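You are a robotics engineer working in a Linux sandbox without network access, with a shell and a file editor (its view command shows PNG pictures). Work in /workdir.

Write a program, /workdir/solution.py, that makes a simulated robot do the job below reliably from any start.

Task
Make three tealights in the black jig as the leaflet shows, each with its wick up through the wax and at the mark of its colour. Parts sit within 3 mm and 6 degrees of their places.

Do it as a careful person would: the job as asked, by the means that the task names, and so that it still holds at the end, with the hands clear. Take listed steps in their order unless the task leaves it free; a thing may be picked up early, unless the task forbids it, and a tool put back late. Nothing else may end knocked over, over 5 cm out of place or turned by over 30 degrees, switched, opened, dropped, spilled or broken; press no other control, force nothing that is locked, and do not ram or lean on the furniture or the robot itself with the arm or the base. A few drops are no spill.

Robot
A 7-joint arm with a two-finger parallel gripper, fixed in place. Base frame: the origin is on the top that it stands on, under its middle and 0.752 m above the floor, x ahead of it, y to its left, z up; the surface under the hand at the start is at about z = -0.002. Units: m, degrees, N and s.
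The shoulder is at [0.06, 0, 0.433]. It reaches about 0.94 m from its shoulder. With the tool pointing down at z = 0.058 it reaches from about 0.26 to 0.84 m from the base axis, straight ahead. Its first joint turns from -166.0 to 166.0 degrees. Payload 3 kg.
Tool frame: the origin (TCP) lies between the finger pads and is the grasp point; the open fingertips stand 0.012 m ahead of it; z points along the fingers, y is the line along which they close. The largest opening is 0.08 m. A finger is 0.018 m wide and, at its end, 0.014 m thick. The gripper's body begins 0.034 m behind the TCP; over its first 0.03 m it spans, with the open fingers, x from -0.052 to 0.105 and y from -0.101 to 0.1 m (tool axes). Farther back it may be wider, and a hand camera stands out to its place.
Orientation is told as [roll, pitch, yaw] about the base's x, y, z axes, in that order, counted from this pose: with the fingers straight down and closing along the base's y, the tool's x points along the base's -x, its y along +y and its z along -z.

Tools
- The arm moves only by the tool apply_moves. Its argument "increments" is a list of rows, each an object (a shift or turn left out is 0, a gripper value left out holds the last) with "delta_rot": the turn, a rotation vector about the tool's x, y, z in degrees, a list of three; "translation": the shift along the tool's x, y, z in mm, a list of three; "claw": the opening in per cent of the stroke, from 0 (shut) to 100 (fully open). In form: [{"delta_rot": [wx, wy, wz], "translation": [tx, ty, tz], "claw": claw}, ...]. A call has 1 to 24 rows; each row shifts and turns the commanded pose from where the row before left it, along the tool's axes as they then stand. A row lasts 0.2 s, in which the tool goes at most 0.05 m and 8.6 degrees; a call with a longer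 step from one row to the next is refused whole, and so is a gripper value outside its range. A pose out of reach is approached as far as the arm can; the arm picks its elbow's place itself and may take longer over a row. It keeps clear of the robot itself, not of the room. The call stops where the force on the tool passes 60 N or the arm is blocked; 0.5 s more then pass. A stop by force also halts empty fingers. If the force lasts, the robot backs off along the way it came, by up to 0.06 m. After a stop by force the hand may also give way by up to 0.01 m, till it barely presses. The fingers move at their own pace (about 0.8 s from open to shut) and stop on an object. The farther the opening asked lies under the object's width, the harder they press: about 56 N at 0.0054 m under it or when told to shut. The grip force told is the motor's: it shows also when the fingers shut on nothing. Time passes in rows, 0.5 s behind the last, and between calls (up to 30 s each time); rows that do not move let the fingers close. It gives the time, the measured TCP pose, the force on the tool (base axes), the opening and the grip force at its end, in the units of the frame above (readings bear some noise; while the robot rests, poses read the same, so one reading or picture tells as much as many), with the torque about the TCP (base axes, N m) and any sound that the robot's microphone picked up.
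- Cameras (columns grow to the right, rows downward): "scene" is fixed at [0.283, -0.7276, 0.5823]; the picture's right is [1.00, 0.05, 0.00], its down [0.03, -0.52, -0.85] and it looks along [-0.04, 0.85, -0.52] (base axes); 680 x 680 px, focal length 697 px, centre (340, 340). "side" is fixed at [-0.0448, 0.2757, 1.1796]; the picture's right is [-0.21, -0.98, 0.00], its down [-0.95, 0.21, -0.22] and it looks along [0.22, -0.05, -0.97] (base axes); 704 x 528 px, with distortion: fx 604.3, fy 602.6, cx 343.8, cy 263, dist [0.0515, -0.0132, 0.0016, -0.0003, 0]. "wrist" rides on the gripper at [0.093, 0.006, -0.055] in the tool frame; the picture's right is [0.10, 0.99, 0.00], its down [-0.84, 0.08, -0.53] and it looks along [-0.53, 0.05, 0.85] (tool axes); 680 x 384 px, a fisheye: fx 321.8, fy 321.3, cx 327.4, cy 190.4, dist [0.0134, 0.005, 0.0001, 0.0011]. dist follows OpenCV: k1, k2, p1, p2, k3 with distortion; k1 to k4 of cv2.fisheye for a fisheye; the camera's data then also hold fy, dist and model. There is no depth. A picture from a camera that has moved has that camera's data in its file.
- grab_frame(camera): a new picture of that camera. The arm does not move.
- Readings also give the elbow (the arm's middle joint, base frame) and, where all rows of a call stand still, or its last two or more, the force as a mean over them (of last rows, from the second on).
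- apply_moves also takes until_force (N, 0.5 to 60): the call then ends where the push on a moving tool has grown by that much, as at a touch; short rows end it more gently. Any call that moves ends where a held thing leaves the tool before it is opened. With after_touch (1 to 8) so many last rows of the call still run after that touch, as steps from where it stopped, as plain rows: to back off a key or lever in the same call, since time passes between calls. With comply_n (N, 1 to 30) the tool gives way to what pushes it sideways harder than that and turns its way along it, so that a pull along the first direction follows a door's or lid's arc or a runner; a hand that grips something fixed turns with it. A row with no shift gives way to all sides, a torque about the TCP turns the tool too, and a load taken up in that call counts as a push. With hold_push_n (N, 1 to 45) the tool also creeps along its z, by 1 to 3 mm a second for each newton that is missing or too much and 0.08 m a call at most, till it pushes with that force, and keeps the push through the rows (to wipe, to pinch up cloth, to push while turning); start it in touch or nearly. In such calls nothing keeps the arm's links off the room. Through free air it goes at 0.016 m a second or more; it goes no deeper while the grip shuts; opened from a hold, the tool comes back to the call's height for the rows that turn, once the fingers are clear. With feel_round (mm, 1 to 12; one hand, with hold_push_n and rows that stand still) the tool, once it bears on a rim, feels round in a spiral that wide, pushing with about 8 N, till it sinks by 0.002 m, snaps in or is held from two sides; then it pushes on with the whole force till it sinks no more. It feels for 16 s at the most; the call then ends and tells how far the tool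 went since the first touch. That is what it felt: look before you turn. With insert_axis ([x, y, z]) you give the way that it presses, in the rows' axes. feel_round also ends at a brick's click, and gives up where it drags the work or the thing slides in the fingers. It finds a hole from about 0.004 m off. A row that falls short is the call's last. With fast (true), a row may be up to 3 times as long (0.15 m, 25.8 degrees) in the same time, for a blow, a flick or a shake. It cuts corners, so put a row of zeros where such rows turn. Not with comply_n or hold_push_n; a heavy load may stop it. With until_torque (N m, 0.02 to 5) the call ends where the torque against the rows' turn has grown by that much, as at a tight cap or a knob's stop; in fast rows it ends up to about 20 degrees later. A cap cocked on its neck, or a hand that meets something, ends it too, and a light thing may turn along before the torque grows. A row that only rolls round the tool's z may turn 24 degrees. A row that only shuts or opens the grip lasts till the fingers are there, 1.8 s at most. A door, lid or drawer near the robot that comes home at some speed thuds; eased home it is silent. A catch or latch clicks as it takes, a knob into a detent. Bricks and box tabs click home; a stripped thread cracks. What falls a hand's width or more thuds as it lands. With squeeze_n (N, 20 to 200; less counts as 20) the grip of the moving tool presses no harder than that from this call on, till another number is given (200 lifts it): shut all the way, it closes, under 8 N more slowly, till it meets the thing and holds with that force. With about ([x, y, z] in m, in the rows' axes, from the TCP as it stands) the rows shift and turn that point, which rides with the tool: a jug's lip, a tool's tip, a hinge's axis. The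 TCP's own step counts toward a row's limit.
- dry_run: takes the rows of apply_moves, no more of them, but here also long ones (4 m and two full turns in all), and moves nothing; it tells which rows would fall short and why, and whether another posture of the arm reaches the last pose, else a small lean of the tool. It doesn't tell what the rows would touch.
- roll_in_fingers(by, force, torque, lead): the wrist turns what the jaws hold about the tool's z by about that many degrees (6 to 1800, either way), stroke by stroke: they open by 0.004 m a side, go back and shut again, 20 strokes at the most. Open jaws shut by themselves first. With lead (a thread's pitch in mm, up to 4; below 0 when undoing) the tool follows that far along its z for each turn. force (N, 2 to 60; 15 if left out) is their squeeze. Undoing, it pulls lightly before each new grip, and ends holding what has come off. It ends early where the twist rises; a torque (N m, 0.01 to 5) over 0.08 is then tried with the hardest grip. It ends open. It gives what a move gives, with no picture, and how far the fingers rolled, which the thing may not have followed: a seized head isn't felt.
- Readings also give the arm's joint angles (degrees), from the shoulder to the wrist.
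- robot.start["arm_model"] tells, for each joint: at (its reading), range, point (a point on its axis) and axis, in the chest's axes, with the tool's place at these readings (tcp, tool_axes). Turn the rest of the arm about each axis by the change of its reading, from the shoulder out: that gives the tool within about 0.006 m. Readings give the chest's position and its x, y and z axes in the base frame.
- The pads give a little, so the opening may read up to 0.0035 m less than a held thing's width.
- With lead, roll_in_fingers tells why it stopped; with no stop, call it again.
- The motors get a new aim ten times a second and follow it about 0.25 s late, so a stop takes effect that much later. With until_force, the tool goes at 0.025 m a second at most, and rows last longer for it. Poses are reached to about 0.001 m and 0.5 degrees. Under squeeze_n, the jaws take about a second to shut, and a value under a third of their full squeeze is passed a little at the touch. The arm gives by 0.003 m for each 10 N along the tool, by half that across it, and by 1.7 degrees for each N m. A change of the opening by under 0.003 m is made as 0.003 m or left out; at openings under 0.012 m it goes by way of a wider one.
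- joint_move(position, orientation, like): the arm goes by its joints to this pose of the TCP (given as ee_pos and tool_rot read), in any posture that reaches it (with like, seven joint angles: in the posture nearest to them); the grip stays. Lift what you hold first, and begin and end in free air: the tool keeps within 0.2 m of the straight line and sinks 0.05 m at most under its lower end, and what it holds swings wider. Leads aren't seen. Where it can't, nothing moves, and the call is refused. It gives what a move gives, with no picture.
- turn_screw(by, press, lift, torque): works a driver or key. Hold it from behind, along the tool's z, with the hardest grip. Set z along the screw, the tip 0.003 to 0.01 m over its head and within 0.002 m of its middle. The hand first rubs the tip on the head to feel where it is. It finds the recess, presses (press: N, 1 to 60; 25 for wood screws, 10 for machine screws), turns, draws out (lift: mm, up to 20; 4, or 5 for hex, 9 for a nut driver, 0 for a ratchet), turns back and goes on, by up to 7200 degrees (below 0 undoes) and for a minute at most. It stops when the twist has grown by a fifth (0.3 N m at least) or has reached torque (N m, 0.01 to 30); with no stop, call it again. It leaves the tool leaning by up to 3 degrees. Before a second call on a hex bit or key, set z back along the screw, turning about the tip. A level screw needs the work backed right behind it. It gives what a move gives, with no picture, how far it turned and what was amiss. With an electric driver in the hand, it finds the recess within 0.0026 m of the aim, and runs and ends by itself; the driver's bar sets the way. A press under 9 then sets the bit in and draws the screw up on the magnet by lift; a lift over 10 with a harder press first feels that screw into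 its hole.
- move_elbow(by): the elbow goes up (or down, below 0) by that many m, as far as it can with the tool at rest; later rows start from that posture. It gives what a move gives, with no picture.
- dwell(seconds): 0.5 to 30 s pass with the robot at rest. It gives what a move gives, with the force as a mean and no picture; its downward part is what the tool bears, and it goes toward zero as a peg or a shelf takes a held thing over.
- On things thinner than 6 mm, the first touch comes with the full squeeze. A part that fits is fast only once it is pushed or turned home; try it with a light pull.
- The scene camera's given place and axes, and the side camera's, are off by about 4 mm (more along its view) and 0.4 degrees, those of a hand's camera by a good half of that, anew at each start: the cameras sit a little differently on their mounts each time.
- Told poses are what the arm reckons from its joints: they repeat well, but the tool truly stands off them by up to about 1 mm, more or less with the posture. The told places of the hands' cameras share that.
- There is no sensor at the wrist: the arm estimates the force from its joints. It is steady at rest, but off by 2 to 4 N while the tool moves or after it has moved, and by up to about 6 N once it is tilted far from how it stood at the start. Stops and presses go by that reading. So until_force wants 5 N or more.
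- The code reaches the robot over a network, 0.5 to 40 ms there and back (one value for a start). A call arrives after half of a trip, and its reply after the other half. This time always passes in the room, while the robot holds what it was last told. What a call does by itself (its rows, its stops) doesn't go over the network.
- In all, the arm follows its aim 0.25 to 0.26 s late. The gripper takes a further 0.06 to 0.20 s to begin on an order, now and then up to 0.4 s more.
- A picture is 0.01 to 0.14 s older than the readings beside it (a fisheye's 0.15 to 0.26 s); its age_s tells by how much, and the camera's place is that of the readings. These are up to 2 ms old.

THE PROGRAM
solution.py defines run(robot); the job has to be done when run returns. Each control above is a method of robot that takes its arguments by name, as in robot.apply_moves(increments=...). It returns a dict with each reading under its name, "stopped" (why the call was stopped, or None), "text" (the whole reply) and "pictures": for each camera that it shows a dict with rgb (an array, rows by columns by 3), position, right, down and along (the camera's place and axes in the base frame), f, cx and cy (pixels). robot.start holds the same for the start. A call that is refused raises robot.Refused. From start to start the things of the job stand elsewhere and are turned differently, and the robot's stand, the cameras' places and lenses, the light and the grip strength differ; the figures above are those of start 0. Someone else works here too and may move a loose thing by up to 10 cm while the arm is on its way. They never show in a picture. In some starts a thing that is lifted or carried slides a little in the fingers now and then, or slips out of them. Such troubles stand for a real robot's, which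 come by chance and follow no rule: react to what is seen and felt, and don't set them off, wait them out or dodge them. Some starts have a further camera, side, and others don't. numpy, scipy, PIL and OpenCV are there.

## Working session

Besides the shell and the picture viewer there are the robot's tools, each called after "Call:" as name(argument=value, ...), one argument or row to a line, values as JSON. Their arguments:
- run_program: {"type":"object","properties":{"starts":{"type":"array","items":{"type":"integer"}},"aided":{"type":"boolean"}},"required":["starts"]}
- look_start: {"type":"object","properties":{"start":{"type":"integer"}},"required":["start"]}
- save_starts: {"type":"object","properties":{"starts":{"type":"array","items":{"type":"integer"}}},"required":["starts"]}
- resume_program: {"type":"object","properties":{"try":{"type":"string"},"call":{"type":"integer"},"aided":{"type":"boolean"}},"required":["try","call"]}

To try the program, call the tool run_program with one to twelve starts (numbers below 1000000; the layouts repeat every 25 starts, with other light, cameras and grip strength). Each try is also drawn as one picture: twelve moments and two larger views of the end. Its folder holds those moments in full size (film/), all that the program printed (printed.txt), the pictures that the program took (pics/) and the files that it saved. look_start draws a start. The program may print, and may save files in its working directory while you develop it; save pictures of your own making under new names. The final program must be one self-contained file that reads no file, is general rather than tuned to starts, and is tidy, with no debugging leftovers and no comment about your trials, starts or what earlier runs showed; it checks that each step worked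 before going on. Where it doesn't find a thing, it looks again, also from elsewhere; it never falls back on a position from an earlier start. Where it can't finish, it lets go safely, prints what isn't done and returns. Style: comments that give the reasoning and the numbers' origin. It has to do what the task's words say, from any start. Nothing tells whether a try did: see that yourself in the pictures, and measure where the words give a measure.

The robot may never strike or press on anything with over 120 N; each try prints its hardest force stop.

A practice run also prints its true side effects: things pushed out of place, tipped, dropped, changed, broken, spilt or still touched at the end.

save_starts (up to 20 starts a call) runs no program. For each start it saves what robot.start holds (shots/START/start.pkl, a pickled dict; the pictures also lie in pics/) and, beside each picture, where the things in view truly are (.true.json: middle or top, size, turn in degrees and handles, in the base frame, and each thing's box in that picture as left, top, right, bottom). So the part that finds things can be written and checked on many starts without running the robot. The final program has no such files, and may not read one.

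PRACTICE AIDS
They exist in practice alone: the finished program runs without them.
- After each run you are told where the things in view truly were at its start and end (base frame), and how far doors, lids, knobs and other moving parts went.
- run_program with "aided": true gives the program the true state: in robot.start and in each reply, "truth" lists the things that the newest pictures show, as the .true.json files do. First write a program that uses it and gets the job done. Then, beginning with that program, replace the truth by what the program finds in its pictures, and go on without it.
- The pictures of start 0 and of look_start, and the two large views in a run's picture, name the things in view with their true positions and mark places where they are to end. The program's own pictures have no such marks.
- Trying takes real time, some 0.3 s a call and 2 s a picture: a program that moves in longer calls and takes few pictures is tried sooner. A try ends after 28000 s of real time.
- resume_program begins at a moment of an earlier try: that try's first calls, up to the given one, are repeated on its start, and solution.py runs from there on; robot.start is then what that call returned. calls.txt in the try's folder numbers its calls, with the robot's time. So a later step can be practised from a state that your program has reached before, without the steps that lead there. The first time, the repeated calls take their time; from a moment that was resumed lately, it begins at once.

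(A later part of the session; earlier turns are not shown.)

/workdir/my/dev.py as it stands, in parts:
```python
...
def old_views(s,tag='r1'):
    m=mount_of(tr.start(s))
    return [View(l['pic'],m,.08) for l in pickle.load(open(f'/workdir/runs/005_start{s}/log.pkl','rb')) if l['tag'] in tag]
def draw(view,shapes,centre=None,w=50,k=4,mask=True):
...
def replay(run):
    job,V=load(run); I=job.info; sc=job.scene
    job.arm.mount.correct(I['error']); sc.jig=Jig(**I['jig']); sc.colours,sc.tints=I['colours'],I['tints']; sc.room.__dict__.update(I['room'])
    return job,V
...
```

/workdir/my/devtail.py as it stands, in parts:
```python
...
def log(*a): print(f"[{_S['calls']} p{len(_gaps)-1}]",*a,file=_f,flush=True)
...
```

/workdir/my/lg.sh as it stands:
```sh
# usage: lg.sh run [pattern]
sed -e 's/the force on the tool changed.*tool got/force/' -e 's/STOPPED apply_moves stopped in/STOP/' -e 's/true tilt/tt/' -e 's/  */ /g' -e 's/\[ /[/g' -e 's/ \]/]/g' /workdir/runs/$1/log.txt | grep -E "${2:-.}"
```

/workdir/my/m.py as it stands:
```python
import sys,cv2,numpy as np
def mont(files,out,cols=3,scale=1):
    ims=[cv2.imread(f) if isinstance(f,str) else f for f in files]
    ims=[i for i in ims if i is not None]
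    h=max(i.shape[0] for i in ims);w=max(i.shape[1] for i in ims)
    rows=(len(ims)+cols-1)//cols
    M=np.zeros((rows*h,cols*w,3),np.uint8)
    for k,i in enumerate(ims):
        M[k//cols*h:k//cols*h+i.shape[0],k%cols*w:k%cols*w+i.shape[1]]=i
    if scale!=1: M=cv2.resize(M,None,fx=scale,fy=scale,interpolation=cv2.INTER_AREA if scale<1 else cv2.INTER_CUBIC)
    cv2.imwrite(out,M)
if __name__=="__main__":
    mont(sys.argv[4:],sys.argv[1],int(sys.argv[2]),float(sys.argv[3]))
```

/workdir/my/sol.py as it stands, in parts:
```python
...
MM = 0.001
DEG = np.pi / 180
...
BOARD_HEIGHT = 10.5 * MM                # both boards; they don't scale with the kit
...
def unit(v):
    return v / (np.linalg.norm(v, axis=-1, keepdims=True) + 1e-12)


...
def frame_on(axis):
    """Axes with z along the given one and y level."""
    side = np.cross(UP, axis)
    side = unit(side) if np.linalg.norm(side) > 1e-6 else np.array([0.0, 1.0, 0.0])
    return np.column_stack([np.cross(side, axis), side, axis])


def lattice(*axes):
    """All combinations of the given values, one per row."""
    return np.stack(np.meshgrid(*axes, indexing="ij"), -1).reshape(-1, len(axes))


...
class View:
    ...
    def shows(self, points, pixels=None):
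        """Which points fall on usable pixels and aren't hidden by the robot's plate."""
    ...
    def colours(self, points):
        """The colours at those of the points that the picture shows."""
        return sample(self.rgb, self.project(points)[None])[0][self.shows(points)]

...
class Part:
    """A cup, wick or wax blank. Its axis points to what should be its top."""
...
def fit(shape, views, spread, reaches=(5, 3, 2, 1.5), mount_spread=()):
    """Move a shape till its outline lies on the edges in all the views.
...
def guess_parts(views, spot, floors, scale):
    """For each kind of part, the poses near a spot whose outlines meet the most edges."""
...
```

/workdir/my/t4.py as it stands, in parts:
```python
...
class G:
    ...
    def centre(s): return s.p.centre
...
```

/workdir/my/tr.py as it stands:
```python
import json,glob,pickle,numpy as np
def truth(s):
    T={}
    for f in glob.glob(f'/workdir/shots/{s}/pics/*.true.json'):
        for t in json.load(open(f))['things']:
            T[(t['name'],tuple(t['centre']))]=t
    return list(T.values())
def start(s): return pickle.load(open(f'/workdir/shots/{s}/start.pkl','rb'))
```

View /workdir/my/a.png

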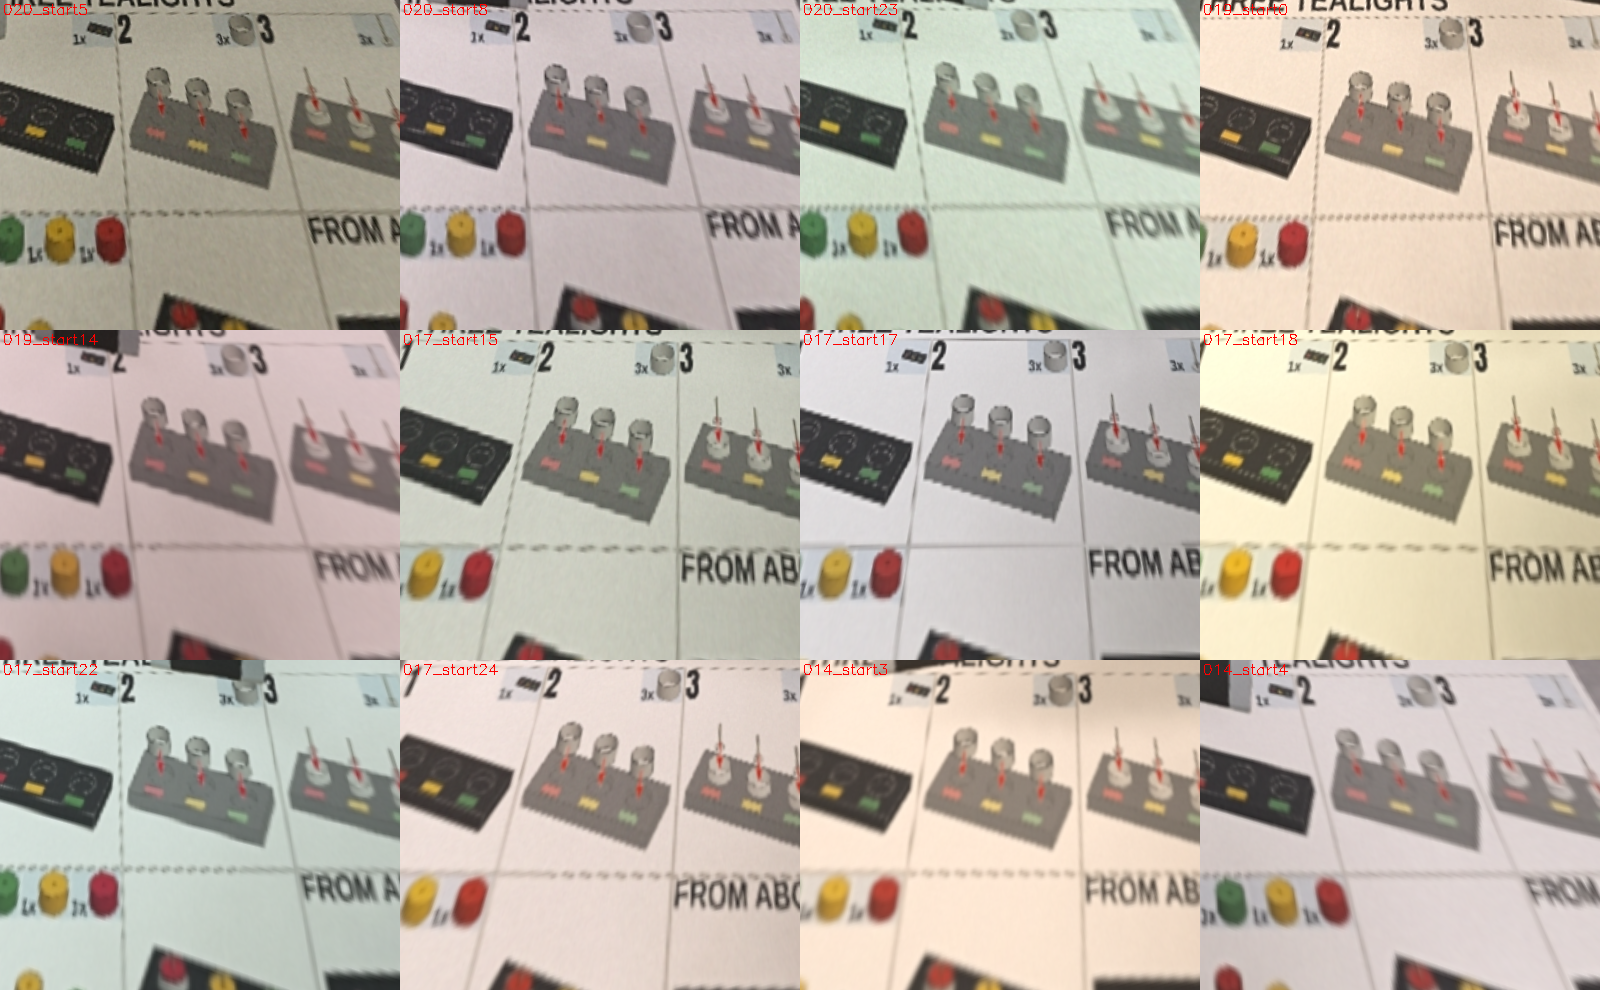

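Call:
run_program(
  starts=[101,102,103,104,106,107,109,110],
)

```text
start 101: the program ran to its end; ended at 536 s after 400 calls; force stops 0; side effects: none; picture: runs/021_start101/film.png
truly, at the start (base frame, m): wicking jig middle [0.43, 0.297, 0.012], turned -30.0 degrees; steel candle cup middle [0.541, 0.449, 0.023], turned -154.0 degrees; waxed wick middle [0.506, 0.487, 0.02], turned -46.0 degrees; red wax blank middle [0.774, 0.362, 0.021], turned 104.0 degrees; steel candle cup middle [0.687, 0.558, 0.023], turned 7.0 degrees; waxed wick middle [0.687, 0.383, 0.031], turned 76.0 degrees; yellow wax blank middle [0.294, 0.065, 0.021], turned -1.0 degrees; steel candle cup middle [0.349, 0.127, 0.023], turned 86.0 degrees; waxed wick middle [0.658, 0.317, 0.031], turned -24.0 degrees; green wax blank middle [0.252, -0.061, 0.021], turned -91.0 degrees; mould half middle [0.193, 0.412, 0.05], turned 105.0 degrees; cup and wick board middle [0.686, 0.458, 0.005], turned -133.0 degrees
truly, at the end (base frame, m): wicking jig middle [0.431, 0.297, 0.012], turned -30.0 degrees; steel candle cup middle [0.374, 0.338, 0.027], turned 177.0 degrees; waxed wick middle [0.496, 0.269, 0.036], turned -16.0 degrees; red wax blank middle [0.374, 0.338, 0.027], turned -1.0 degrees; steel candle cup middle [0.495, 0.269, 0.027], turned 172.0 degrees; waxed wick middle [0.375, 0.338, 0.036], turned 62.0 degrees; yellow wax blank middle [0.435, 0.304, 0.027], turned 30.0 degrees; steel candle cup middle [0.435, 0.303, 0.027], turned 101.0 degrees; waxed wick middle [0.435, 0.303, 0.036], turned -98.0 degrees; green wax blank middle [0.496, 0.269, 0.027], turned -46.0 degrees; mould half middle [0.193, 0.412, 0.05], turned 105.0 degrees;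 wax blank board middle [0.326, 0.022, 0.005], turned -129.0 degrees
All three tealights are made.

start 102: the program ran to its end; ended at 626 s after 491 calls; force stops 0; side effects: none; picture: runs/021_start102/film.png
truly, at the start (base frame, m): wicking jig middle [0.199, 0.465, 0.009], turned 34.0 degrees; steel candle cup middle [0.324, 0.21, 0.018], turned 26.0 degrees; waxed wick middle [0.109, 0.65, 0.026], turned -88.0 degrees; red wax blank middle [0.241, 0.683, 0.017], turned -45.0 degrees; steel candle cup middle [0.13, 0.817, 0.018], turned -86.0 degrees; waxed wick middle [0.243, 0.807, 0.026], turned -69.0 degrees; yellow wax blank middle [0.317, 0.287, 0.014], turned -8.0 degrees; steel candle cup middle [0.319, 0.581, 0.008], turned 96.0 degrees; waxed wick middle [0.304, 0.698, 0.026], turned 73.0 degrees; green wax blank middle [0.148, 0.269, 0.012], turned 94.0 degrees; mould half middle [-0.065, 0.649, 0.044], turned 28.0 degrees
truly, at the end (base frame, m): wicking jig middle [0.162, 0.397, 0.009], turned 37.0 degrees; steel candle cup middle [0.105, 0.363, 0.022], turned 56.0 degrees; waxed wick middle [0.106, 0.364, 0.031], turned 107.0 degrees; red wax blank middle [0.105, 0.363, 0.023], turned -88.0 degrees; steel candle cup middle [0.211, 0.442, 0.022], turned 79.0 degrees; waxed wick middle [0.211, 0.443, 0.031], turned 111.0 degrees; yellow wax blank middle [0.158, 0.402, 0.023], turned 32.0 degrees; steel candle cup middle [0.158, 0.402, 0.022], turned 126.0 degrees; waxed wick middle [0.158, 0.403, 0.031], turned 14.0 degrees; green wax blank middle [0.211, 0.443, 0.023], turned 17.0 degrees; wax blank board middle [0.298, 0.147, 0.002], turned -88.0 degrees
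All three tealights are made.

start 103: the program ran to its end; ended at 648 s after 486 calls; force stops 0; side effects: none; picture: runs/021_start103/film.png
truly, at the start (base frame, m): wicking jig middle [0.493, 0.163, 0.01], turned 174.0 degrees; steel candle cup middle [0.309, -0.138, 0.02], turned 7.0 degrees; waxed wick middle [0.586, 0.453, 0.028], turned 113.0 degrees; red wax blank middle [0.621, 0.338, 0.019], turned -137.0 degrees; steel candle cup middle [0.28, -0.014, 0.02], turned -170.0 degrees; waxed wick middle [0.742, 0.287, 0.028], turned 116.0 degrees; yellow wax blank middle [0.68, 0.25, 0.019], turned -108.0 degrees; steel candle cup middle [0.319, -0.07, 0.02], turned 5.0 degrees; waxed wick middle [0.734, 0.245, 0.028], turned -121.0 degrees; green wax blank middle [0.69, 0.503, 0.019], turned 97.0 degrees; cup and wick board middle [0.72, 0.377, 0.003], turned -142.0 degrees
truly, at the end (base frame, m): wicking jig middle [0.502, 0.248, 0.01], turned 174.0 degrees; steel candle cup middle [0.501, 0.24, 0.023], turned -158.0 degrees; waxed wick middle [0.434, 0.248, 0.032], turned 160.0 degrees; red wax blank middle [0.568, 0.232, 0.024], turned 90.0 degrees; steel candle cup middle [0.568, 0.233, 0.023], turned 158.0 degrees; waxed wick middle [0.568, 0.233, 0.032], turned -81.0 degrees; yellow wax blank middle [0.501, 0.24, 0.024], turned -108.0 degrees; steel candle cup middle [0.435, 0.248, 0.023], turned -130.0 degrees; waxed wick middle [0.501, 0.24, 0.032], turned -122.0 degrees; green wax blank middle [0.435, 0.248, 0.024], turned 97.0 degrees
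All three tealights are made.

start 104: the program ran to its end; ended at 598 s after 441 calls; force stops 0; side effects: none; picture: runs/021_start104/film.png
truly, at the start (base frame, m): wicking jig middle [0.267, -0.217, 0.009], turned -85.0 degrees; steel candle cup middle [-0.058, -0.302, 0.019], turned 20.0 degrees; waxed wick middle [0.331, 0.094, 0.027], turned -56.0 degrees; red wax blank middle [0.41, -0.071, 0.018], turned 128.0 degrees; steel candle cup middle [0.469, -0.13, 0.019], turned -99.0 degrees; waxed wick middle [0.405, 0.032, 0.027], turned -174.0 degrees; yellow wax blank middle [0.082, -0.289, 0.018], turned -18.0 degrees; steel candle cup middle [0.121, -0.353, 0.019], turned 106.0 degrees; waxed wick middle [0.405, -0.119, 0.027], turned -170.0 degrees; green wax blank middle [0.437, 0.123, 0.018], turned -174.0 degrees; cup and wick board middle [0.432, 0.015, 0.002], turned -134.0 degrees; yellow t-shirt middle [0.44, -0.353, 0.042], its own corners (two of the hem, then the upper outer ends) [[0.405, -0.253, -0.002], [0.413, -0.288, -0.002], [0.345, -0.309, 0.027], [0.356, -0.301, 0.0]], the middle of its top edge [0.464, -0.41, 0.075], 12% lying open
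truly, at the end (base frame, m): wicking jig middle [0.267, -0.217, 0.009], turned -85.0 degrees; steel candle cup middle [0.268, -0.149, 0.023], turned 148.0 degrees; waxed wick middle [0.281, -0.284, 0.032], turned -116.0 degrees; red wax blank middle [0.268, -0.149, 0.023], turned 158.0 degrees; steel candle cup middle [0.281, -0.284, 0.023], turned -174.0 degrees; waxed wick middle [0.268, -0.149, 0.032], turned 171.0 degrees; yellow wax blank middle [0.275, -0.216, 0.023], turned 57.0 degrees; steel candle cup middle [0.275, -0.216, 0.023], turned -133.0 degrees; waxed wick middle [0.274, -0.216, 0.032], turned -170.0 degrees; green wax blank middle [0.281, -0.285, 0.023], turned -156.0 degrees; yellow t-shirt middle [0.44, -0.353, 0.042], its own corners (two of the hem, then the upper outer ends) [[0.405, -0.253, -0.002], [0.413, -0.288, -0.002], [0.345, -0.309, 0.027], [0.356, -0.301, 0.0]], the middle of its top edge [0.464, -0.41, 0.075], 12% lying open
All three tealights are made.

start 106: the program ran to its end; ended at 1733 s after 1071 calls; force stops 0; side effects: none; picture: runs/021_start106/film.png
truly, at the start (base frame, m): wicking jig middle [0.291, 0.459, 0.007], turned -26.0 degrees; steel candle cup middle [0.21, 0.781, 0.018], turned 21.0 degrees; waxed wick middle [0.189, 0.677, 0.025], turned 41.0 degrees; red wax blank middle [0.279, 0.301, 0.016], turned -78.0 degrees; steel candle cup middle [0.32, 0.627, 0.018], turned 132.0 degrees; waxed wick middle [0.29, 0.742, 0.025], turned 131.0 degrees; yellow wax blank middle [0.367, 0.111, 0.016], turned -95.0 degrees; steel candle cup middle [0.455, 0.593, 0.014], turned 157.0 degrees; waxed wick middle [0.381, 0.64, 0.025], turned 16.0 degrees; green wax blank middle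 [0.213, 0.143, 0.016], turned 47.0 degrees; mould half middle [0.029, 0.695, 0.044], turned -102.0 degrees
truly, at the end (base frame, m): wicking jig middle [0.291, 0.459, 0.007], turned -26.0 degrees; steel candle cup middle [0.294, 0.466, 0.021], turned -174.0 degrees; waxed wick middle [0.189, 0.677, 0.025], turned 41.0 degrees; red wax blank middle [0.279, 0.301, 0.016], turned -78.0 degrees; steel candle cup middle [0.234, 0.495, 0.021], turned -154.0 degrees; waxed wick middle [0.29, 0.742, 0.025], turned 131.0 degrees; yellow wax blank middle [0.367, 0.111, 0.016], turned -95.0 degrees; steel candle cup middle [0.071, 0.534, 0.014], turned 121.0 degrees; waxed wick middle [0.381, 0.64, 0.025], turned 16.0 degrees; green wax blank middle [0.213, 0.143, 0.016], turned 47.0 degrees; cup and wick board middle [0.323, 0.74, 0.001], turned -91.0 degrees; mould half middle [0.029, 0.695, 0.044], turned -102.0 degrees
Pocket 3: the cup can't be reached.
Pocket 3: no cup was found that can be gripped.
Pocket 3: no cup was found that can be gripped.
Pocket 3: no cup was found that can be gripped.
Pocket 3: no cup was found that can be gripped.
Pocket 3: no cup was found that can be gripped.
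Pocket 3: no cup was found that can be gripped.
CRASH e(slot)
    ~~~~~~~~~~~~^^^^^^
  File "solution.py", line 1873, in _a
    if _tries[k]>10: raise RuntimeError('dev abort')
                     ^^^^^^^^^^^^^^^^^^^^^^^^^^^^^^^
RuntimeError: dev abort

start 107: the program ran to its end; ended at 578 s after 426 calls; force stops 0; side effects: none; picture: runs/021_start107/film.png
truly, at the start (base frame, m): wicking jig middle [0.303, 0.385, 0.003], turned -168.0 degrees; steel candle cup middle [0.194, 0.683, 0.014], turned -3.0 degrees; waxed wick middle [0.253, 0.625, 0.021], turned 94.0 degrees; red wax blank middle [0.237, 0.083, 0.012], turned 7.0 degrees; steel candle cup middle [0.413, 0.019, 0.014], turned -48.0 degrees; waxed wick middle [0.373, 0.756, 0.021], turned -1.0 degrees; yellow wax blank middle [0.312, 0.74, 0.012], turned -136.0 degrees; steel candle cup middle [0.445, 0.599, 0.014], turned -124.0 degrees; waxed wick middle [0.39, 0.649, 0.021], turned 75.0 degrees; green wax blank middle [0.235, 0.147, 0.012], turned 106.0 degrees; yellow t-shirt middle [0.591, 0.388, 0.037], its own corners (two of the hem, then the upper outer ends) [[0.498, 0.439, -0.007], [0.527, 0.418, -0.007], [0.49, 0.358, 0.022], [0.493, 0.371, -0.005]], the middle of its top edge [0.647, 0.361, 0.07], 12% lying open; tealight leaflet middle [0.553, -0.034, 0.124], turned -96.0 degrees; wax blank board middle [0.299, 0.061, -0.003], turned -93.0 degrees
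truly, at the end (base frame, m): wicking jig middle [0.303, 0.385, 0.003], turned -168.0 degrees; steel candle cup middle [0.305, 0.378, 0.017], turned -18.0 degrees; waxed wick middle [0.241, 0.364, 0.025], turned -116.0 degrees; red wax blank middle [0.369, 0.392, 0.017], turned -23.0 degrees; steel candle cup middle [0.241, 0.364, 0.017], turned 179.0 degrees; waxed wick middle [0.305, 0.378, 0.025], turned -16.0 degrees; yellow wax blank middle [0.305, 0.378, 0.017], turned -121.0 degrees; steel candle cup middle [0.369, 0.392, 0.017], turned 41.0 degrees; waxed wick middle [0.369, 0.392, 0.025], turned -105.0 degrees; green wax blank middle [0.24, 0.364, 0.017], turned 121.0 degrees; wax blank board middle [0.299, 0.061, -0.003], turned -93.0 degrees
All three tealights are made.

start 109: the program ran to its end; ended at 570 s after 414 calls; force stops 0; side effects: none; picture: runs/021_start109/film.png
truly, at the start (base frame, m): wicking jig middle [0.44, 0.138, 0.009], turned 62.0 degrees; steel candle cup middle [0.609, 0.27, 0.019], turned 45.0 degrees; waxed wick middle [0.583, 0.339, 0.017], turned 112.0 degrees; red wax blank middle [0.201, -0.193, 0.017], turned -5.0 degrees; steel candle cup middle [0.312, 0.022, 0.019], turned 93.0 degrees; waxed wick middle [0.686, 0.24, 0.027], turned 138.0 degrees; yellow wax blank middle [0.81, 0.266, 0.017], turned 177.0 degrees; steel candle cup middle [0.357, -0.063, 0.019], turned 86.0 degrees; waxed wick middle [0.738, 0.076, 0.027], turned -76.0 degrees; green wax blank middle [0.612, 0.177, 0.017], turned 0.0 degrees; wax blank board middle [0.29, -0.119, 0.001], turned -143.0 degrees; yellow t-shirt middle [0.728, -0.106, 0.041], its own corners (two of the hem, then the upper outer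 ends) [[0.696, -0.005, -0.003], [0.703, -0.04, -0.003], [0.634, -0.059, 0.026], [0.646, -0.051, -0.001]], the middle of its top edge [0.749, -0.165, 0.074], 12% lying open; tealight leaflet middle [0.43, -0.355, 0.128], turned -137.0 degrees
truly, at the end (base frame, m): wicking jig middle [0.44, 0.138, 0.009], turned 62.0 degrees; steel candle cup middle [0.398, 0.077, 0.024], turned -151.0 degrees; waxed wick middle [0.468, 0.206, 0.034], turned 85.0 degrees; red wax blank middle [0.399, 0.077, 0.025], turned 68.0 degrees; steel candle cup middle [0.467, 0.206, 0.024], turned -160.0 degrees; waxed wick middle [0.399, 0.077, 0.034], turned -148.0 degrees; yellow wax blank middle [0.432, 0.142, 0.025], turned 148.0 degrees; steel candle cup middle [0.432, 0.142, 0.024], turned 163.0 degrees; waxed wick middle [0.432, 0.141, 0.034], turned 15.0 degrees; green wax blank middle [0.468, 0.206, 0.025], turned 91.0 degrees; mould half middle [0.274, 0.341, 0.044], turned 24.0 degrees
All three tealights are made.

start 110: the program ran to its end; ended at 1775 s after 1231 calls; force stops 0; side effects: none; picture: runs/021_start110/film.png
truly, at the start (base frame, m): wicking jig middle [0.332, 0.312, 0.01], turned -118.0 degrees; steel candle cup middle [0.198, 0.018, 0.02], turned 58.0 degrees; waxed wick middle [0.262, 0.497, 0.017], turned -125.0 degrees; red wax blank middle [0.249, 0.763, 0.018], turned 96.0 degrees; steel candle cup middle [0.31, 0.482, 0.017], turned -125.0 degrees; waxed wick middle [0.373, 0.592, 0.027], turned 28.0 degrees; yellow wax blank middle [0.374, 0.699, 0.018], turned -67.0 degrees; steel candle cup middle [0.33, 0.024, 0.02], turned 100.0 degrees; waxed wick middle [0.424, 0.537, 0.027], turned -98.0 degrees;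 green wax blank middle [0.3, 0.161, 0.018], turned -22.0 degrees; yellow t-shirt middle [0.574, 0.365, 0.043], its own corners (two of the hem, then the upper outer ends) [[0.482, 0.419, -0.001], [0.511, 0.397, -0.001], [0.473, 0.338, 0.028], [0.476, 0.351, 0.001]], the middle of its top edge [0.63, 0.337, 0.076], 12% lying open; tealight leaflet middle [0.524, -0.033, 0.13], turned -97.0 degrees; wax blank board middle [0.276, 0.057, 0.003], turned -98.0 degrees
truly, at the end (base frame, m): wicking jig middle [0.332, 0.312, 0.01], turned -118.0 degrees; steel candle cup middle [0.339, 0.309, 0.024], turned -139.0 degrees; waxed wick middle [0.37, 0.369, 0.033], turned -171.0 degrees; red wax blank middle [0.37, 0.369, 0.024], turned -138.0 degrees; steel candle cup middle [0.307, 0.248, 0.024], turned -144.0 degrees; waxed wick middle [0.339, 0.309, 0.033], turned -93.0 degrees; yellow wax blank middle [0.339, 0.309, 0.024], turned 153.0 degrees; steel candle cup middle [0.37, 0.369, 0.024], turned 128.0 degrees; waxed wick middle [0.307, 0.248, 0.033], turned 112.0 degrees; green wax blank middle [0.307, 0.247, 0.024], turned -97.0 degrees; wax blank board middle [0.276, 0.057, 0.003], turned -98.0 degrees; yellow t-shirt middle [0.574, 0.365, 0.043], its own corners (two of the hem, then the upper outer ends) [[0.482, 0.419, -0.001], [0.511, 0.397, -0.001], [0.473, 0.338, 0.028], [0.476, 0.351, 0.001]], the middle of its top edge [0.63, 0.337, 0.076], 12% lying open
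Pocket 2: the cup can't be reached.
Pocket 2: the cup can't be reached.
Pocket 2: no cup was found that can be gripped.
Pocket 2: the cup can't be reached.
Pocket 2: the cup can't be reached.
Pocket 2: no cup was found that can be gripped.
Pocket 2: the cup can't be reached.
Pocket 1: the wax slipped out of the fingers.
Pocket 2: the wax slipped out of the fingers.
All three tealights are made.
```

```bash
cd /workdir && for r in 021_start106 021_start110; do echo $r; sh my/lg.sh $r 'TROUBLE|grip |stage|REFUSED|STOPPED j|cpu' | head -24 | cut -c1-220; done; sh my/lg.sh 021_start106 . | awk '/advance cup 2/{f=1} f' | grep -E 'update|cup|TROUBLE' | head -30 | cut -c1-120
```

```text
021_start106
[89 p41] grip cup [320.4 627.2 18.8] tilt 0.0 m0.76 ev91 
[89 p41] grip pose [320.4 627.2 76.7] [30. 0. 0.] [67. 54. -0. 91. 0. 35. 37.] cost 0.09
[121 p51] grip cup [210.4 782.3 18.] tilt 0.0 m0.53 ev72 
[121 p51] grip pose [210. 781.1 77.9] [-105. 15. -0.] [80. 70. -1. 65. -1. 31. -175.] cost 0.19
[154 p61] grip cup [456.1 593. 15.3] tilt 151.3 m0.77 ev73 
[154 p61] grip pose [453.9 593.5 67.3] [106.6 33.5 -16.7] [76. 72. -19. 62. -18. 63. -34.] cost 3.93
[162 p63] stage pose [122.6 348.6 63.7] [-90. -30. 0.] [84. 33. -3. 138. -4. 39. -184.] cost 13.29
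[182 p69] grip cup [118.1 342.3 14.7] tilt 89.7 m0.65 ev50 
[182 p69] grip pose [118.1 342.8 64.6] [90.1 5.3 0.] [82. 29. -2. 155. -1. 1. -8.] cost 2.24
[190 p71] stage pose [122.5 351.4 63.2] [90. 60. -0.] [86. 48. -3. 113. -4. 78. -4.] cost 4.85
[212 p77] grip cup [125. 364.5 7.2] tilt 179.4 m0.72 ev65 
[212 p77] grip pose [125.9 368.5 58.4] [76.3 55.3 -0.9] [78. 48. 1. 113. 1. 75. 2.] cost 2.91
[221 p79] stage pose [75.4 537.6 64.9] [-150. -30. 0.] [69. 47. 14. 109. 18. 46. -144.] cost 13.95
[261 p92] grip cup [71.5 534.4 14.3] tilt 90.8 m0.69 ev46 
[261 p92] grip pose [69.6 533.3 63.8] [30.4 -25.8 0.] [128. 49. -34. 129. -17. 0. 92.] cost 1.55
[263 p92] REFUSED joint_move it found no way there; nothing moved {'position': [0.06961613566407028, 0.533297475610548, 0.0637701827213771], 'orientation': [3.727610086675241e-12, -25.791674184514093, 30.434284658414228]
[264 p92] REFUSED joint_move it found no way there; nothing moved {'position': [0.06961613566407028, 0.533297475610548, 0.0637701827213771], 'orientation': [3.727610086675241e-12, -25.791674184514093, 30.434284658414228]
[266 p92] REFUSED joint_move it found no way there; nothing moved {'position': [0.06961613566407028, 0.533297475610548, 0.0637701827213771], 'orientation': [3.727610086675241e-12, -25.791674184514093, 30.434284658414228]
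[271 p92] REFUSED joint_move it found no way there; nothing moved {'position': [0.06942375796547091, 0.5226284766892719, 0.10377018272137711], 'orientation': [3.727610086675241e-12, -25.791674184514093, 30.43428465841422
[271 p92] TROUBLE the cup can't be reached
[582 p201] TROUBLE no cup was found that can be gripped
[637 p217] REFUSED joint_move it found no way there; nothing moved {'position': [0.032113369962201155, 0.5363983190123525, 0.06362082751579799], 'orientation': [6.3611093629270335e-15, 45.0, -77.84164007863859], 'like': 
[638 p217] REFUSED joint_move it found no way there; nothing moved {'position': [0.03268290694222345, 0.5254432958243501, 0.10362082751579799], 'orientation': [6.3611093629270335e-15, 45.0, -77.84164007863859], 'like': [
[639 p217] REFUSED joint_move it found no way there; nothing moved {'position': [0.03353721241225689, 0.5090107610423465, 0.16362082751579798], 'orientation': [6.3611093629270335e-15, 45.0, -77.84164007863859], 'like': [
021_start110
[90 p41] grip cup [330.5 24.3 19.1] tilt 0.0 m0.56 ev64 
[90 p41] grip pose [331.1 24.3 78.4] [0. 7.5 0.] [3. 24. 2. 167. 1. -4. 4.] cost 0.15
[126 p51] grip cup [309.7 481.6 17.7] tilt 149.6 m0.73 ev67 
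[126 p51] grip pose [310.5 483.5 69.] [66.5 49.6 -0.] [64. 65. -1. 72. -1. 93. -3.] cost 2.46
[134 p53] stage pose [110.4 484.5 66.] [90. -10. 0.] [82. 38. 2. 139. 1. -6. -8.] cost 12.67
[176 p66] grip cup [197.7 18.1 18.6] tilt 0.0 m0.64 ev72 
[176 p66] grip pose [200.4 19.6 79.8] [30. 37.5 -0.] [23. 24. -8. 170. -15. 24. 0.] cost 1.93
[176 p66] REFUSED joint_move it found no way there; nothing moved {'position': [0.2003518880411525, 0.019579473189371453, 0.07982890562151619], 'orientation': [-1.2257857742360393e-11, 37.49999999998317, 29.9999999999925
[178 p66] REFUSED joint_move it found no way there; nothing moved {'position': [0.2003518880411525, 0.019579473189371453, 0.07982890562151619], 'orientation': [-1.2257857742360393e-11, 37.49999999998317, 29.9999999999925
[180 p66] REFUSED joint_move it found no way there; nothing moved {'position': [0.2003518880411525, 0.019579473189371453, 0.07982890562151619], 'orientation': [-1.2257857742360393e-11, 37.49999999998317, 29.9999999999925
[182 p66] REFUSED joint_move it found no way there; nothing moved {'position': [0.2003518880411525, 0.019579473189371453, 0.07982890562151619], 'orientation': [-1.2257857742360393e-11, 37.49999999998317, 29.9999999999925
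[182 p66] TROUBLE the cup can't be reached
[190 p69] grip cup [198.2 17.8 19.] tilt 0.0 m0.63 ev69 
[190 p69] grip pose [200.8 16.2 80.2] [-30. 37.5 0.] [-16. 24. 12. 170. 28. 23. -4.] cost 1.82
[191 p69] REFUSED joint_move it found no way there; nothing moved {'position': [0.20082887712914674, 0.016237305604614765, 0.0802254274759913], 'orientation': [1.2257857742360393e-11, 37.49999999998317, -29.9999999999925
[193 p69] REFUSED joint_move it found no way there; nothing moved {'position': [0.20082887712914674, 0.016237305604614765, 0.0802254274759913], 'orientation': [1.2257857742360393e-11, 37.49999999998317, -29.9999999999925
[195 p69] REFUSED joint_move it found no way there; nothing moved {'position': [0.20082887712914674, 0.016237305604614765, 0.0802254274759913], 'orientation': [1.2257857742360393e-11, 37.49999999998317, -29.9999999999925
[197 p69] REFUSED joint_move it found no way there; nothing moved {'position': [0.20082887712914674, 0.016237305604614765, 0.0802254274759913], 'orientation': [1.2257857742360393e-11, 37.49999999998317, -29.9999999999925
[197 p69] TROUBLE the cup can't be reached
[220 p77] REFUSED joint_move it found no way there; nothing moved {'position': [0.35944918788633307, 0.007302683581893394, 0.15863308379126534], 'orientation': [0.0, 0.0, 108.84460278507747], 'like': [-53.62579086421073,
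[221 p77] REFUSED joint_move it found no way there; nothing moved {'position': [0.35944918788633307, 0.007302683581893394, 0.15863308379126534], 'orientation': [0.0, 0.0, 108.84460278507747], 'like': [-53.62579086421073,
[479 p160] TROUBLE no cup was found that can be gripped
[493 p163] grip cup [197.8 17.6 19.2] tilt 0.0 m0.65 ev74 
[493 p163] grip pose [200.5 16.1 80.5] [-30. 37.5 0.] [-63. 33. 32. 169. -41. 27. 43.] cost 2.05
[147 p58] == advance cup 2
[154 p61] update [456.6 594. 15.4] 0.14 [59, 60, 61]
[154 p61] b37 cup [456.1 593. 15.3] tilt 151.3 m0.77 ev73 
[154 p61] grip cup [456.1 593. 15.3] tilt 151.3 m0.77 ev73 
[157 p62] pre cup [455.3 594. 15.4] tilt 151.3 m0.90 ev86 
[162 p63] held moved [0.2 -0.1 -0.2] 0.0 cup [454.9 593.7 60.8] tilt 151.3 m0.92 ev49 
[176 p66] check 2 off [0.1 0.1 -0.2] cup [354.1 436.7 21.] tilt 0.4 m0.10 ev-18 
[176 p66] == advance cup 2
[182 p69] update [121.6 343.2 14.5] 0.14 [67, 68, 69]
[182 p69] b21 cup [118.1 342.3 14.7] tilt 89.7 m0.65 ev50 
[182 p69] b9 cup [223.3 325.8 18.3] tilt 66.9 m0.47 ev29 
[182 p69] grip cup [118.1 342.3 14.7] tilt 89.7 m0.65 ev50 
[185 p70] pre cup [119.1 342.7 14.5] tilt 89.7 m0.56 ev40 
[190 p71] held moved [-0.2 0. -0.] 0.7 cup [118.7 342.9 59.9] tilt 88.9 m0.03 ev26 
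[205 p74] check 2 off [-0.3 0. -0.5] cup [354.2 437. 21.2] tilt 0.5 m0.15 ev-12 
[205 p74] == advance cup 2
[212 p77] update [122.1 348.2 15.5] 0.14 [75, 76, 77]
[212 p77] b30 cup [125. 364.5 7.2] tilt 179.4 m0.72 ev65 
[212 p77] grip cup [125. 364.5 7.2] tilt 179.4 m0.72 ev65 
[216 p78] pre cup [124.6 364.7 6.9] tilt 179.4 m0.94 ev85 
[221 p79] held moved [-1.2 -0.1 0.4] 0.3 cup [124.2 364.6 50.] tilt 179.2 m0.93 ev52 
[237 p82] check 2 off [-0.1 -0.1 -0.7] cup [354.5 437.2 20.7] tilt 0.3 m0.09 ev-19 
[237 p82] == advance cup 2
[243 p85] update [69.1 534.5 15.5] 0.14 [83, 84, 85]
[255 p89] update [69.1 534.5 15.5] 0.25 [87, 88, 89]
[255 p89] b18 cup [71.7 534.5 13.9] tilt 90.4 m0.61 ev46 
[255 p89] b7 cup [176.9 335.4 16.8] tilt 47.6 m0.42 ev25 
[261 p92] update [71.7 534.5 13.9] 0.14 [90, 91, 92]
[261 p92] b21 cup [71.5 534.4 14.3] tilt 90.8 m0.69 ev46 
[261 p92] b6 cup [175.4 629.2 18.7] tilt 54.9 m0.44 ev23 
```

```bash
cd /workdir/my; cat > t13.py <<'E'
from dev import *
rows=[]
for run,N in (('021_start106',61),('021_start106',77),('021_start106',92),('021_start110',51)):
    job,V=replay(run); sc=job.scene
    p=[Part(**d) for t,n,d in job.info['rec'] if n==N and t=='grip'][0]
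    vs=V[N-2:N+1]
    q=fit(replace(p,axis=-p.axis),vs,[3*MM]*3+[.2]*3)
    print(N,p.axis,p.match,p.evidence,'flipped',q.axis,q.match,q.evidence,[(g.axis.round(1)) for g in guess_parts(vs,np.array([*p.centre[:2],sc.room.table+.02]),[sc.room.table,sc.room.table+BOARD_HEIGHT],p.scale) if g.kind=='cup'])
    rows.append(np.hstack([cv2.resize(draw(v,[s],p.centre,55,4,False),(250,250),interpolation=cv2.INTER_AREA) for s in (p,q) for v in vs]))
cv2.imwrite('a.png',np.vstack(rows))
E
python3 t13.py; cd ..; sh my/lg.sh 021_start110 'TROUBLE|grip |stage|STOPPED j|cpu' | tail -n +12 | cut -c1-150
```

```text
61 [ 0.007  0.481 -0.877] 0.772095437310907 0.07296454489628341 flipped [-0.004 -0.468  0.884] 0.7112967566263638 0.0745246785058295 [array([0., 0., 1.]), array([ 0. ,  0.5, -0.9]), array([ 0.2, -0.5,  0.9]), array([-0.2, -0.5,  0.9])]
77 [ 0.007 -0.007 -1.   ] 0.7156531967037001 0.06499316807991613 flipped [-0.004  0.005  1.   ] 0.014406174543095394 0.06447932338987722 [array([0., 0., 1.]), array([ 0.,  0., -1.]), array([ 0. ,  0.5, -0.9]), array([ 0.4, -0.4, -0.9])]
92 [-0.862 -0.507 -0.014] 0.694442413318155 0.04605199749597446 flipped [0.862 0.507 0.014] 0.6927239605325175 0.045892400000138056 [array([0., 0., 1.]), array([-0.9, -0.4,  0. ]), array([0.9, 0.4, 0. ]), array([-0.4,  0.8,  0.5])]
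51 [ 0.202  0.463 -0.863] 0.7305647082764142 0.06719365904332476 flipped [-0.207 -0.452  0.867] 0.6658626005738028 0.06800413983225913 [array([0., 0., 1.]), array([-0.2, -0.5,  0.9]), array([ 0.4,  0.4, -0.9]), array([ 0. ,  0.5, -0.9])]
[479 p160] TROUBLE no cup was found that can be gripped
[493 p163] grip cup [197.8 17.6 19.2] tilt 0.0 m0.65 ev74 
[493 p163] grip pose [200.5 16.1 80.5] [-30. 37.5 0.] [-63. 33. 32. 169. -41. 27. 43.] cost 2.05
[504 p163] TROUBLE the cup can't be reached
[512 p166] grip cup [198.3 17.3 19.5] tilt 0.0 m0.66 ev75 
[512 p166] grip pose [200.9 18.9 80.8] [30. 37.5 -0.] [-32. 29. 30. 166. -57. 40. 29.] cost 2.22
[519 p166] TROUBLE the cup can't be reached
[810 p269] TROUBLE no cup was found that can be gripped
[824 p272] grip cup [197.2 18. 18.7] tilt 0.0 m0.64 ev71 
[824 p272] grip pose [199.8 16.5 80.] [-30. 37.5 0.] [41. 30. -30. 166. 65. 42. -28.] cost 2.20
[831 p272] TROUBLE the cup can't be reached
[839 p275] grip cup [198.2 17.8 19.1] tilt 0.0 m0.64 ev71 
[839 p275] grip pose [199.5 17.8 79.2] [180. -15. 0.] [-33. 28. 9. 169. -103. 11. -99.] cost 2.07
[877 p285] grip cup [111. 487.5 15.3] tilt 90.5 m0.67 ev43 
[877 p285] grip pose [111. 486.1 65.1] [89.6 -15.5 0.] [80. 39. 3. 140. 1. -15. -8.] cost 1.27
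[887 p287] stage pose [110.2 478.8 60.7] [90. 60. -0.] [87. 64. -2. 79. -3. 97. -3.] cost 2.68
[909 p293] grip cup [110.5 476. 9.3] tilt 0.0 m0.68 ev79 
[909 p293] grip pose [110.5 476. 67.5] [-15. 0. 0.] [84. 36. -0. 136. 0. 9. 99.] cost 0.09
[941 p303] grip wick [261.9 496.6 16.9] tilt 0.0 m0.78 ev44 
[941 p303] grip pose [261.9 496.6 81.5] [75. 0. 0.] [68. 38. -0. 126. -0. 17. -7.] cost 0.09
[973 p313] grip wick [372.7 592.5 27.8] tilt 0.0 m0.77 ev44 
[973 p313] grip pose [372.7 592.5 92.3] [90. 0. 0.] [62. 51. -0. 95. -0. 34. -28.] cost 0.09
[1005 p323] grip wick [423.3 537.5 28.] tilt 0.0 m0.77 ev44 
[1005 p323] grip pose [423.3 537.5 92.5] [90. 0. 0.] [56. 48. -0. 101. -0. 32. -34.] cost 0.09
[1040 p333] grip red wax [248.5 762.4 18.2] tilt 0.0 m0.84 ev88 
[1040 p333] grip pose [248.3 761.7 78.] [-105. 7.5 -0.] [76. 71. -0. 60. -0. 42. -179.] cost 0.05
[1049 p335] STOPPED joint_move the held thing left the tool; the commanded pose is now the measured one [-1.5, 0.4, -2.1]
[1049 p335] TROUBLE the wax slipped out of the fingers
[1063 p341] grip red wax [252.2 763.2 18.5] tilt 0.0 m0.81 ev82 
[1063 p341] grip pose [252.1 762.6 78.3] [-105. 7.5 -0.] [76. 71. -0. 59. -0. 42. -179.] cost 0.05
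[1097 p351] grip yellow wax [373.3 699.7 17.6] tilt 0.0 m0.81 ev82 
[1097 p351] grip pose [373.3 699.7 76.4] [150. 0. 0.] [66. 71. -0. 57. -0. 52. -84.] cost 0.13
[1108 p353] STOPPED joint_move the held thing left the tool; the commanded pose is now the measured one [-1.6, 0.4, -1.7]
[1108 p353] TROUBLE the wax slipped out of the fingers
[1123 p359] grip yellow wax [388.1 482. 18.] tilt 0.0 m0.83 ev84 
[1123 p359] grip pose [388.1 482. 76.7] [0. 0. 0.] [56. 43. -0. 115. -0. 22. 56.] cost 0.09
[1159 p369] grip green wax [300. 161.5 17.8] tilt 0.0 m0.80 ev83 
[1159 p369] grip pose [300. 161.5 76.5] [15. 0. 0.] [34. 27. -0. 167. 0. -15. 19.] cost 0.29
[1207 p385] cpu 375.277815187
```

View /workdir/my/a.png

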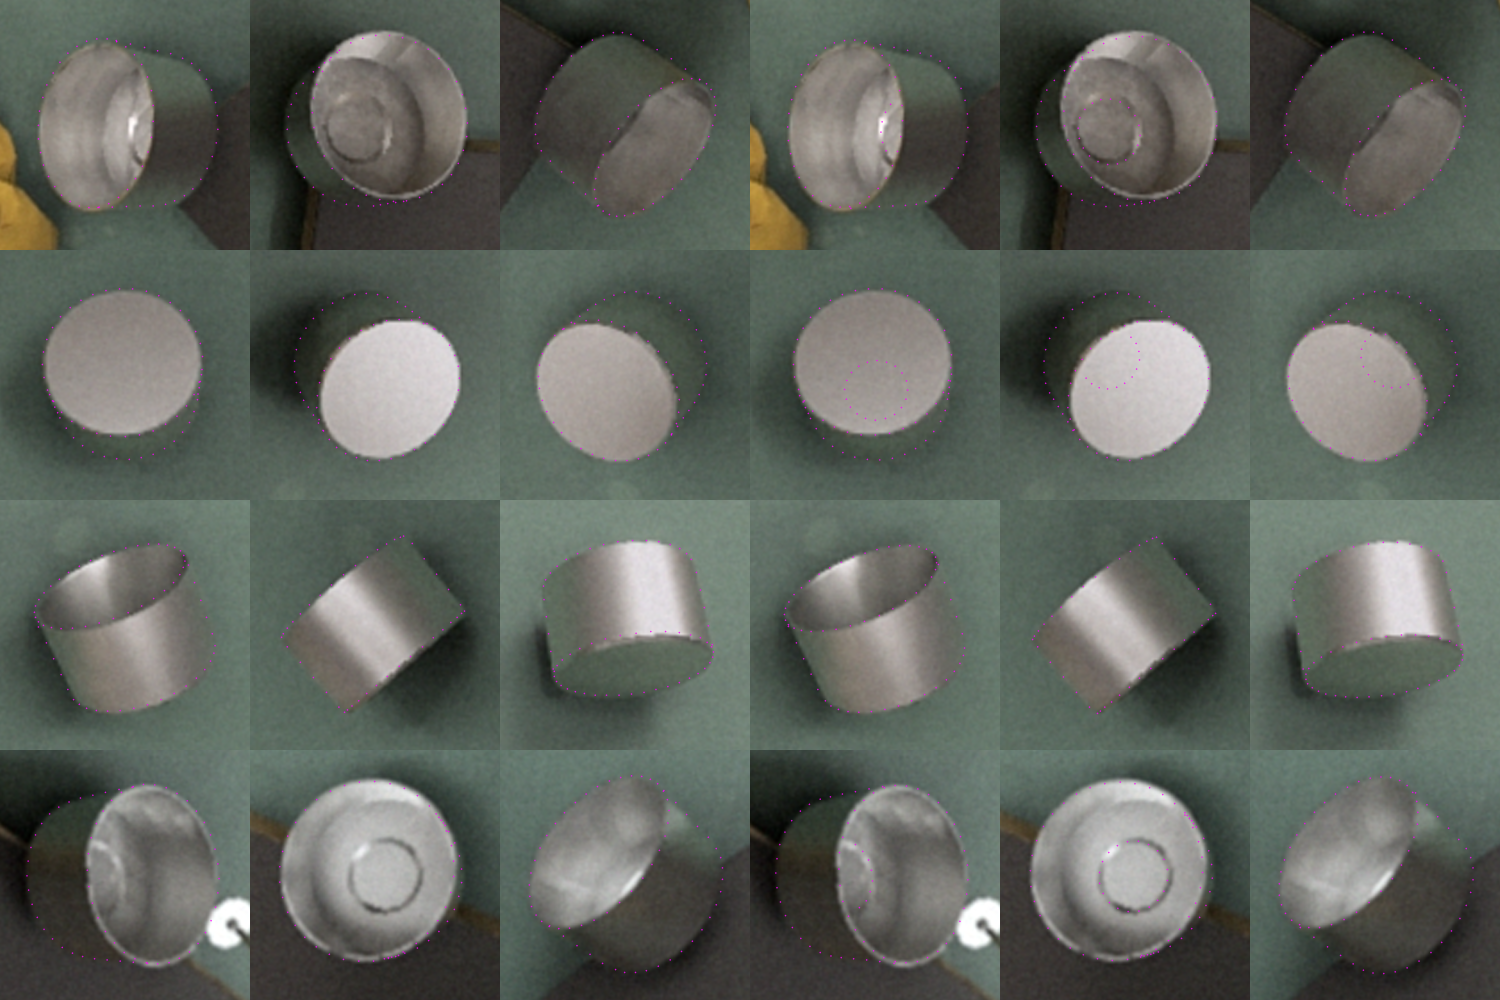

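```bash
cd /workdir/my; cat > t21.py <<'E'
from dev import *
def uneven(cup,views,sign):
    end=cup.centre+sign*cup.axis*cup.height/2; out=[]
    g=lattice(*[np.linspace(-.8,.8,13)]*2); g=g[np.linalg.norm(g,axis=1)<.8]
    spots=end+cup.radius*g@frame_on(cup.axis)[:,:2].T
    for v in views:
        f=sign*unit(v.place-end)@cup.axis
        if f>.1 and v.shows(spots).all():
            b=np.log(v.colours(spots).mean(1)+8); A=np.c_[g,np.ones(len(g))]
            out.append((round(float(f),2),int(1000*np.std(b-A@np.linalg.lstsq(A,b,rcond=None)[0]))))
    return out
ups=[]
for run in sorted(os.listdir('/workdir/runs')):
    if run<'013' or not os.path.exists(f'/workdir/runs/{run}/info.pkl'): continue
    job,V=replay(run)
    for t,n,d in job.info['rec']:
        if t=='grip' and d['kind']=='cup':
            p=Part(**d); vs=V[n-2:n+1]
            if p.tilt<3*DEG: ups.append([u for f,u in uneven(p,vs,1)])
            else: print(run,n,round(p.tilt/DEG),'top',uneven(p,vs,1),'foot',uneven(p,vs,-1))
print(len(ups),np.percentile(sum(ups,[]),[0,1,5,50]),np.percentile([np.mean(u) for u in ups if u],[0,1,5,50]))
E
python3 t21.py; cd ..; sed -n 100,104p runs/021_start110/calls.txt | cut -c1-300; grep -c REFUSED runs/0{13,14,17,18,19,20,21}*/log.txt | grep -v ':0'
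```

```text
013_start6 64 28 top [(0.81, 118), (0.5, 44), (0.99, 137)] foot []
020_start5 80 18 top [(0.89, 186), (0.72, 168), (0.65, 131)] foot []
020_start5 91 180 top [] foot [(0.81, 12), (0.89, 12), (0.68, 22)]
020_start5 99 90 top [(0.34, 35)] foot [(0.37, 201), (0.14, 348)]
020_start5 107 180 top [] foot [(0.82, 14), (0.85, 13), (0.9, 13)]
020_start5 115 180 top [] foot [(0.8, 16), (0.84, 12), (0.9, 13)]
020_start5 123 90 top [(0.31, 45)] foot [(0.4, 121)]
020_start5 131 179 top [] foot [(0.85, 12), (0.88, 12), (0.79, 19)]
020_start5 139 90 top [(0.35, 31)] foot [(0.37, 190), (0.15, 360)]
020_start5 147 180 top [] foot [(0.83, 14), (0.86, 13), (0.9, 15)]
020_start5 155 89 top [(0.16, 97)] foot [(0.5, 33)]
021_start106 61 151 top [] foot [(0.67, 107), (0.9, 144), (0.49, 38)]
021_start106 69 90 top [(0.3, 28), (0.11, 42)] foot [(0.4, 175)]
021_start106 77 179 top [] foot [(0.93, 12), (0.84, 9), (0.81, 17)]
021_start106 92 91 top [(0.38, 190)] foot [(0.36, 24)]
021_start110 51 150 top [] foot [(0.74, 151), (0.98, 165), (0.58, 80)]
021_start110 285 91 top [] foot [(0.47, 20)]
133 [ 63.    90.96 108.   149.  ] [104.333 126.653 133.067 160.333]
100 137.7 s grab_frame
101 139.4 s joint_move
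102 141.5 s joint_move
103 141.5 s grab_frame
104 144.0 s apply_moves
runs/014_start4/log.txt:4
runs/017_start14/log.txt:3
runs/021_start106/log.txt:8
runs/021_start110/log.txt:24
```

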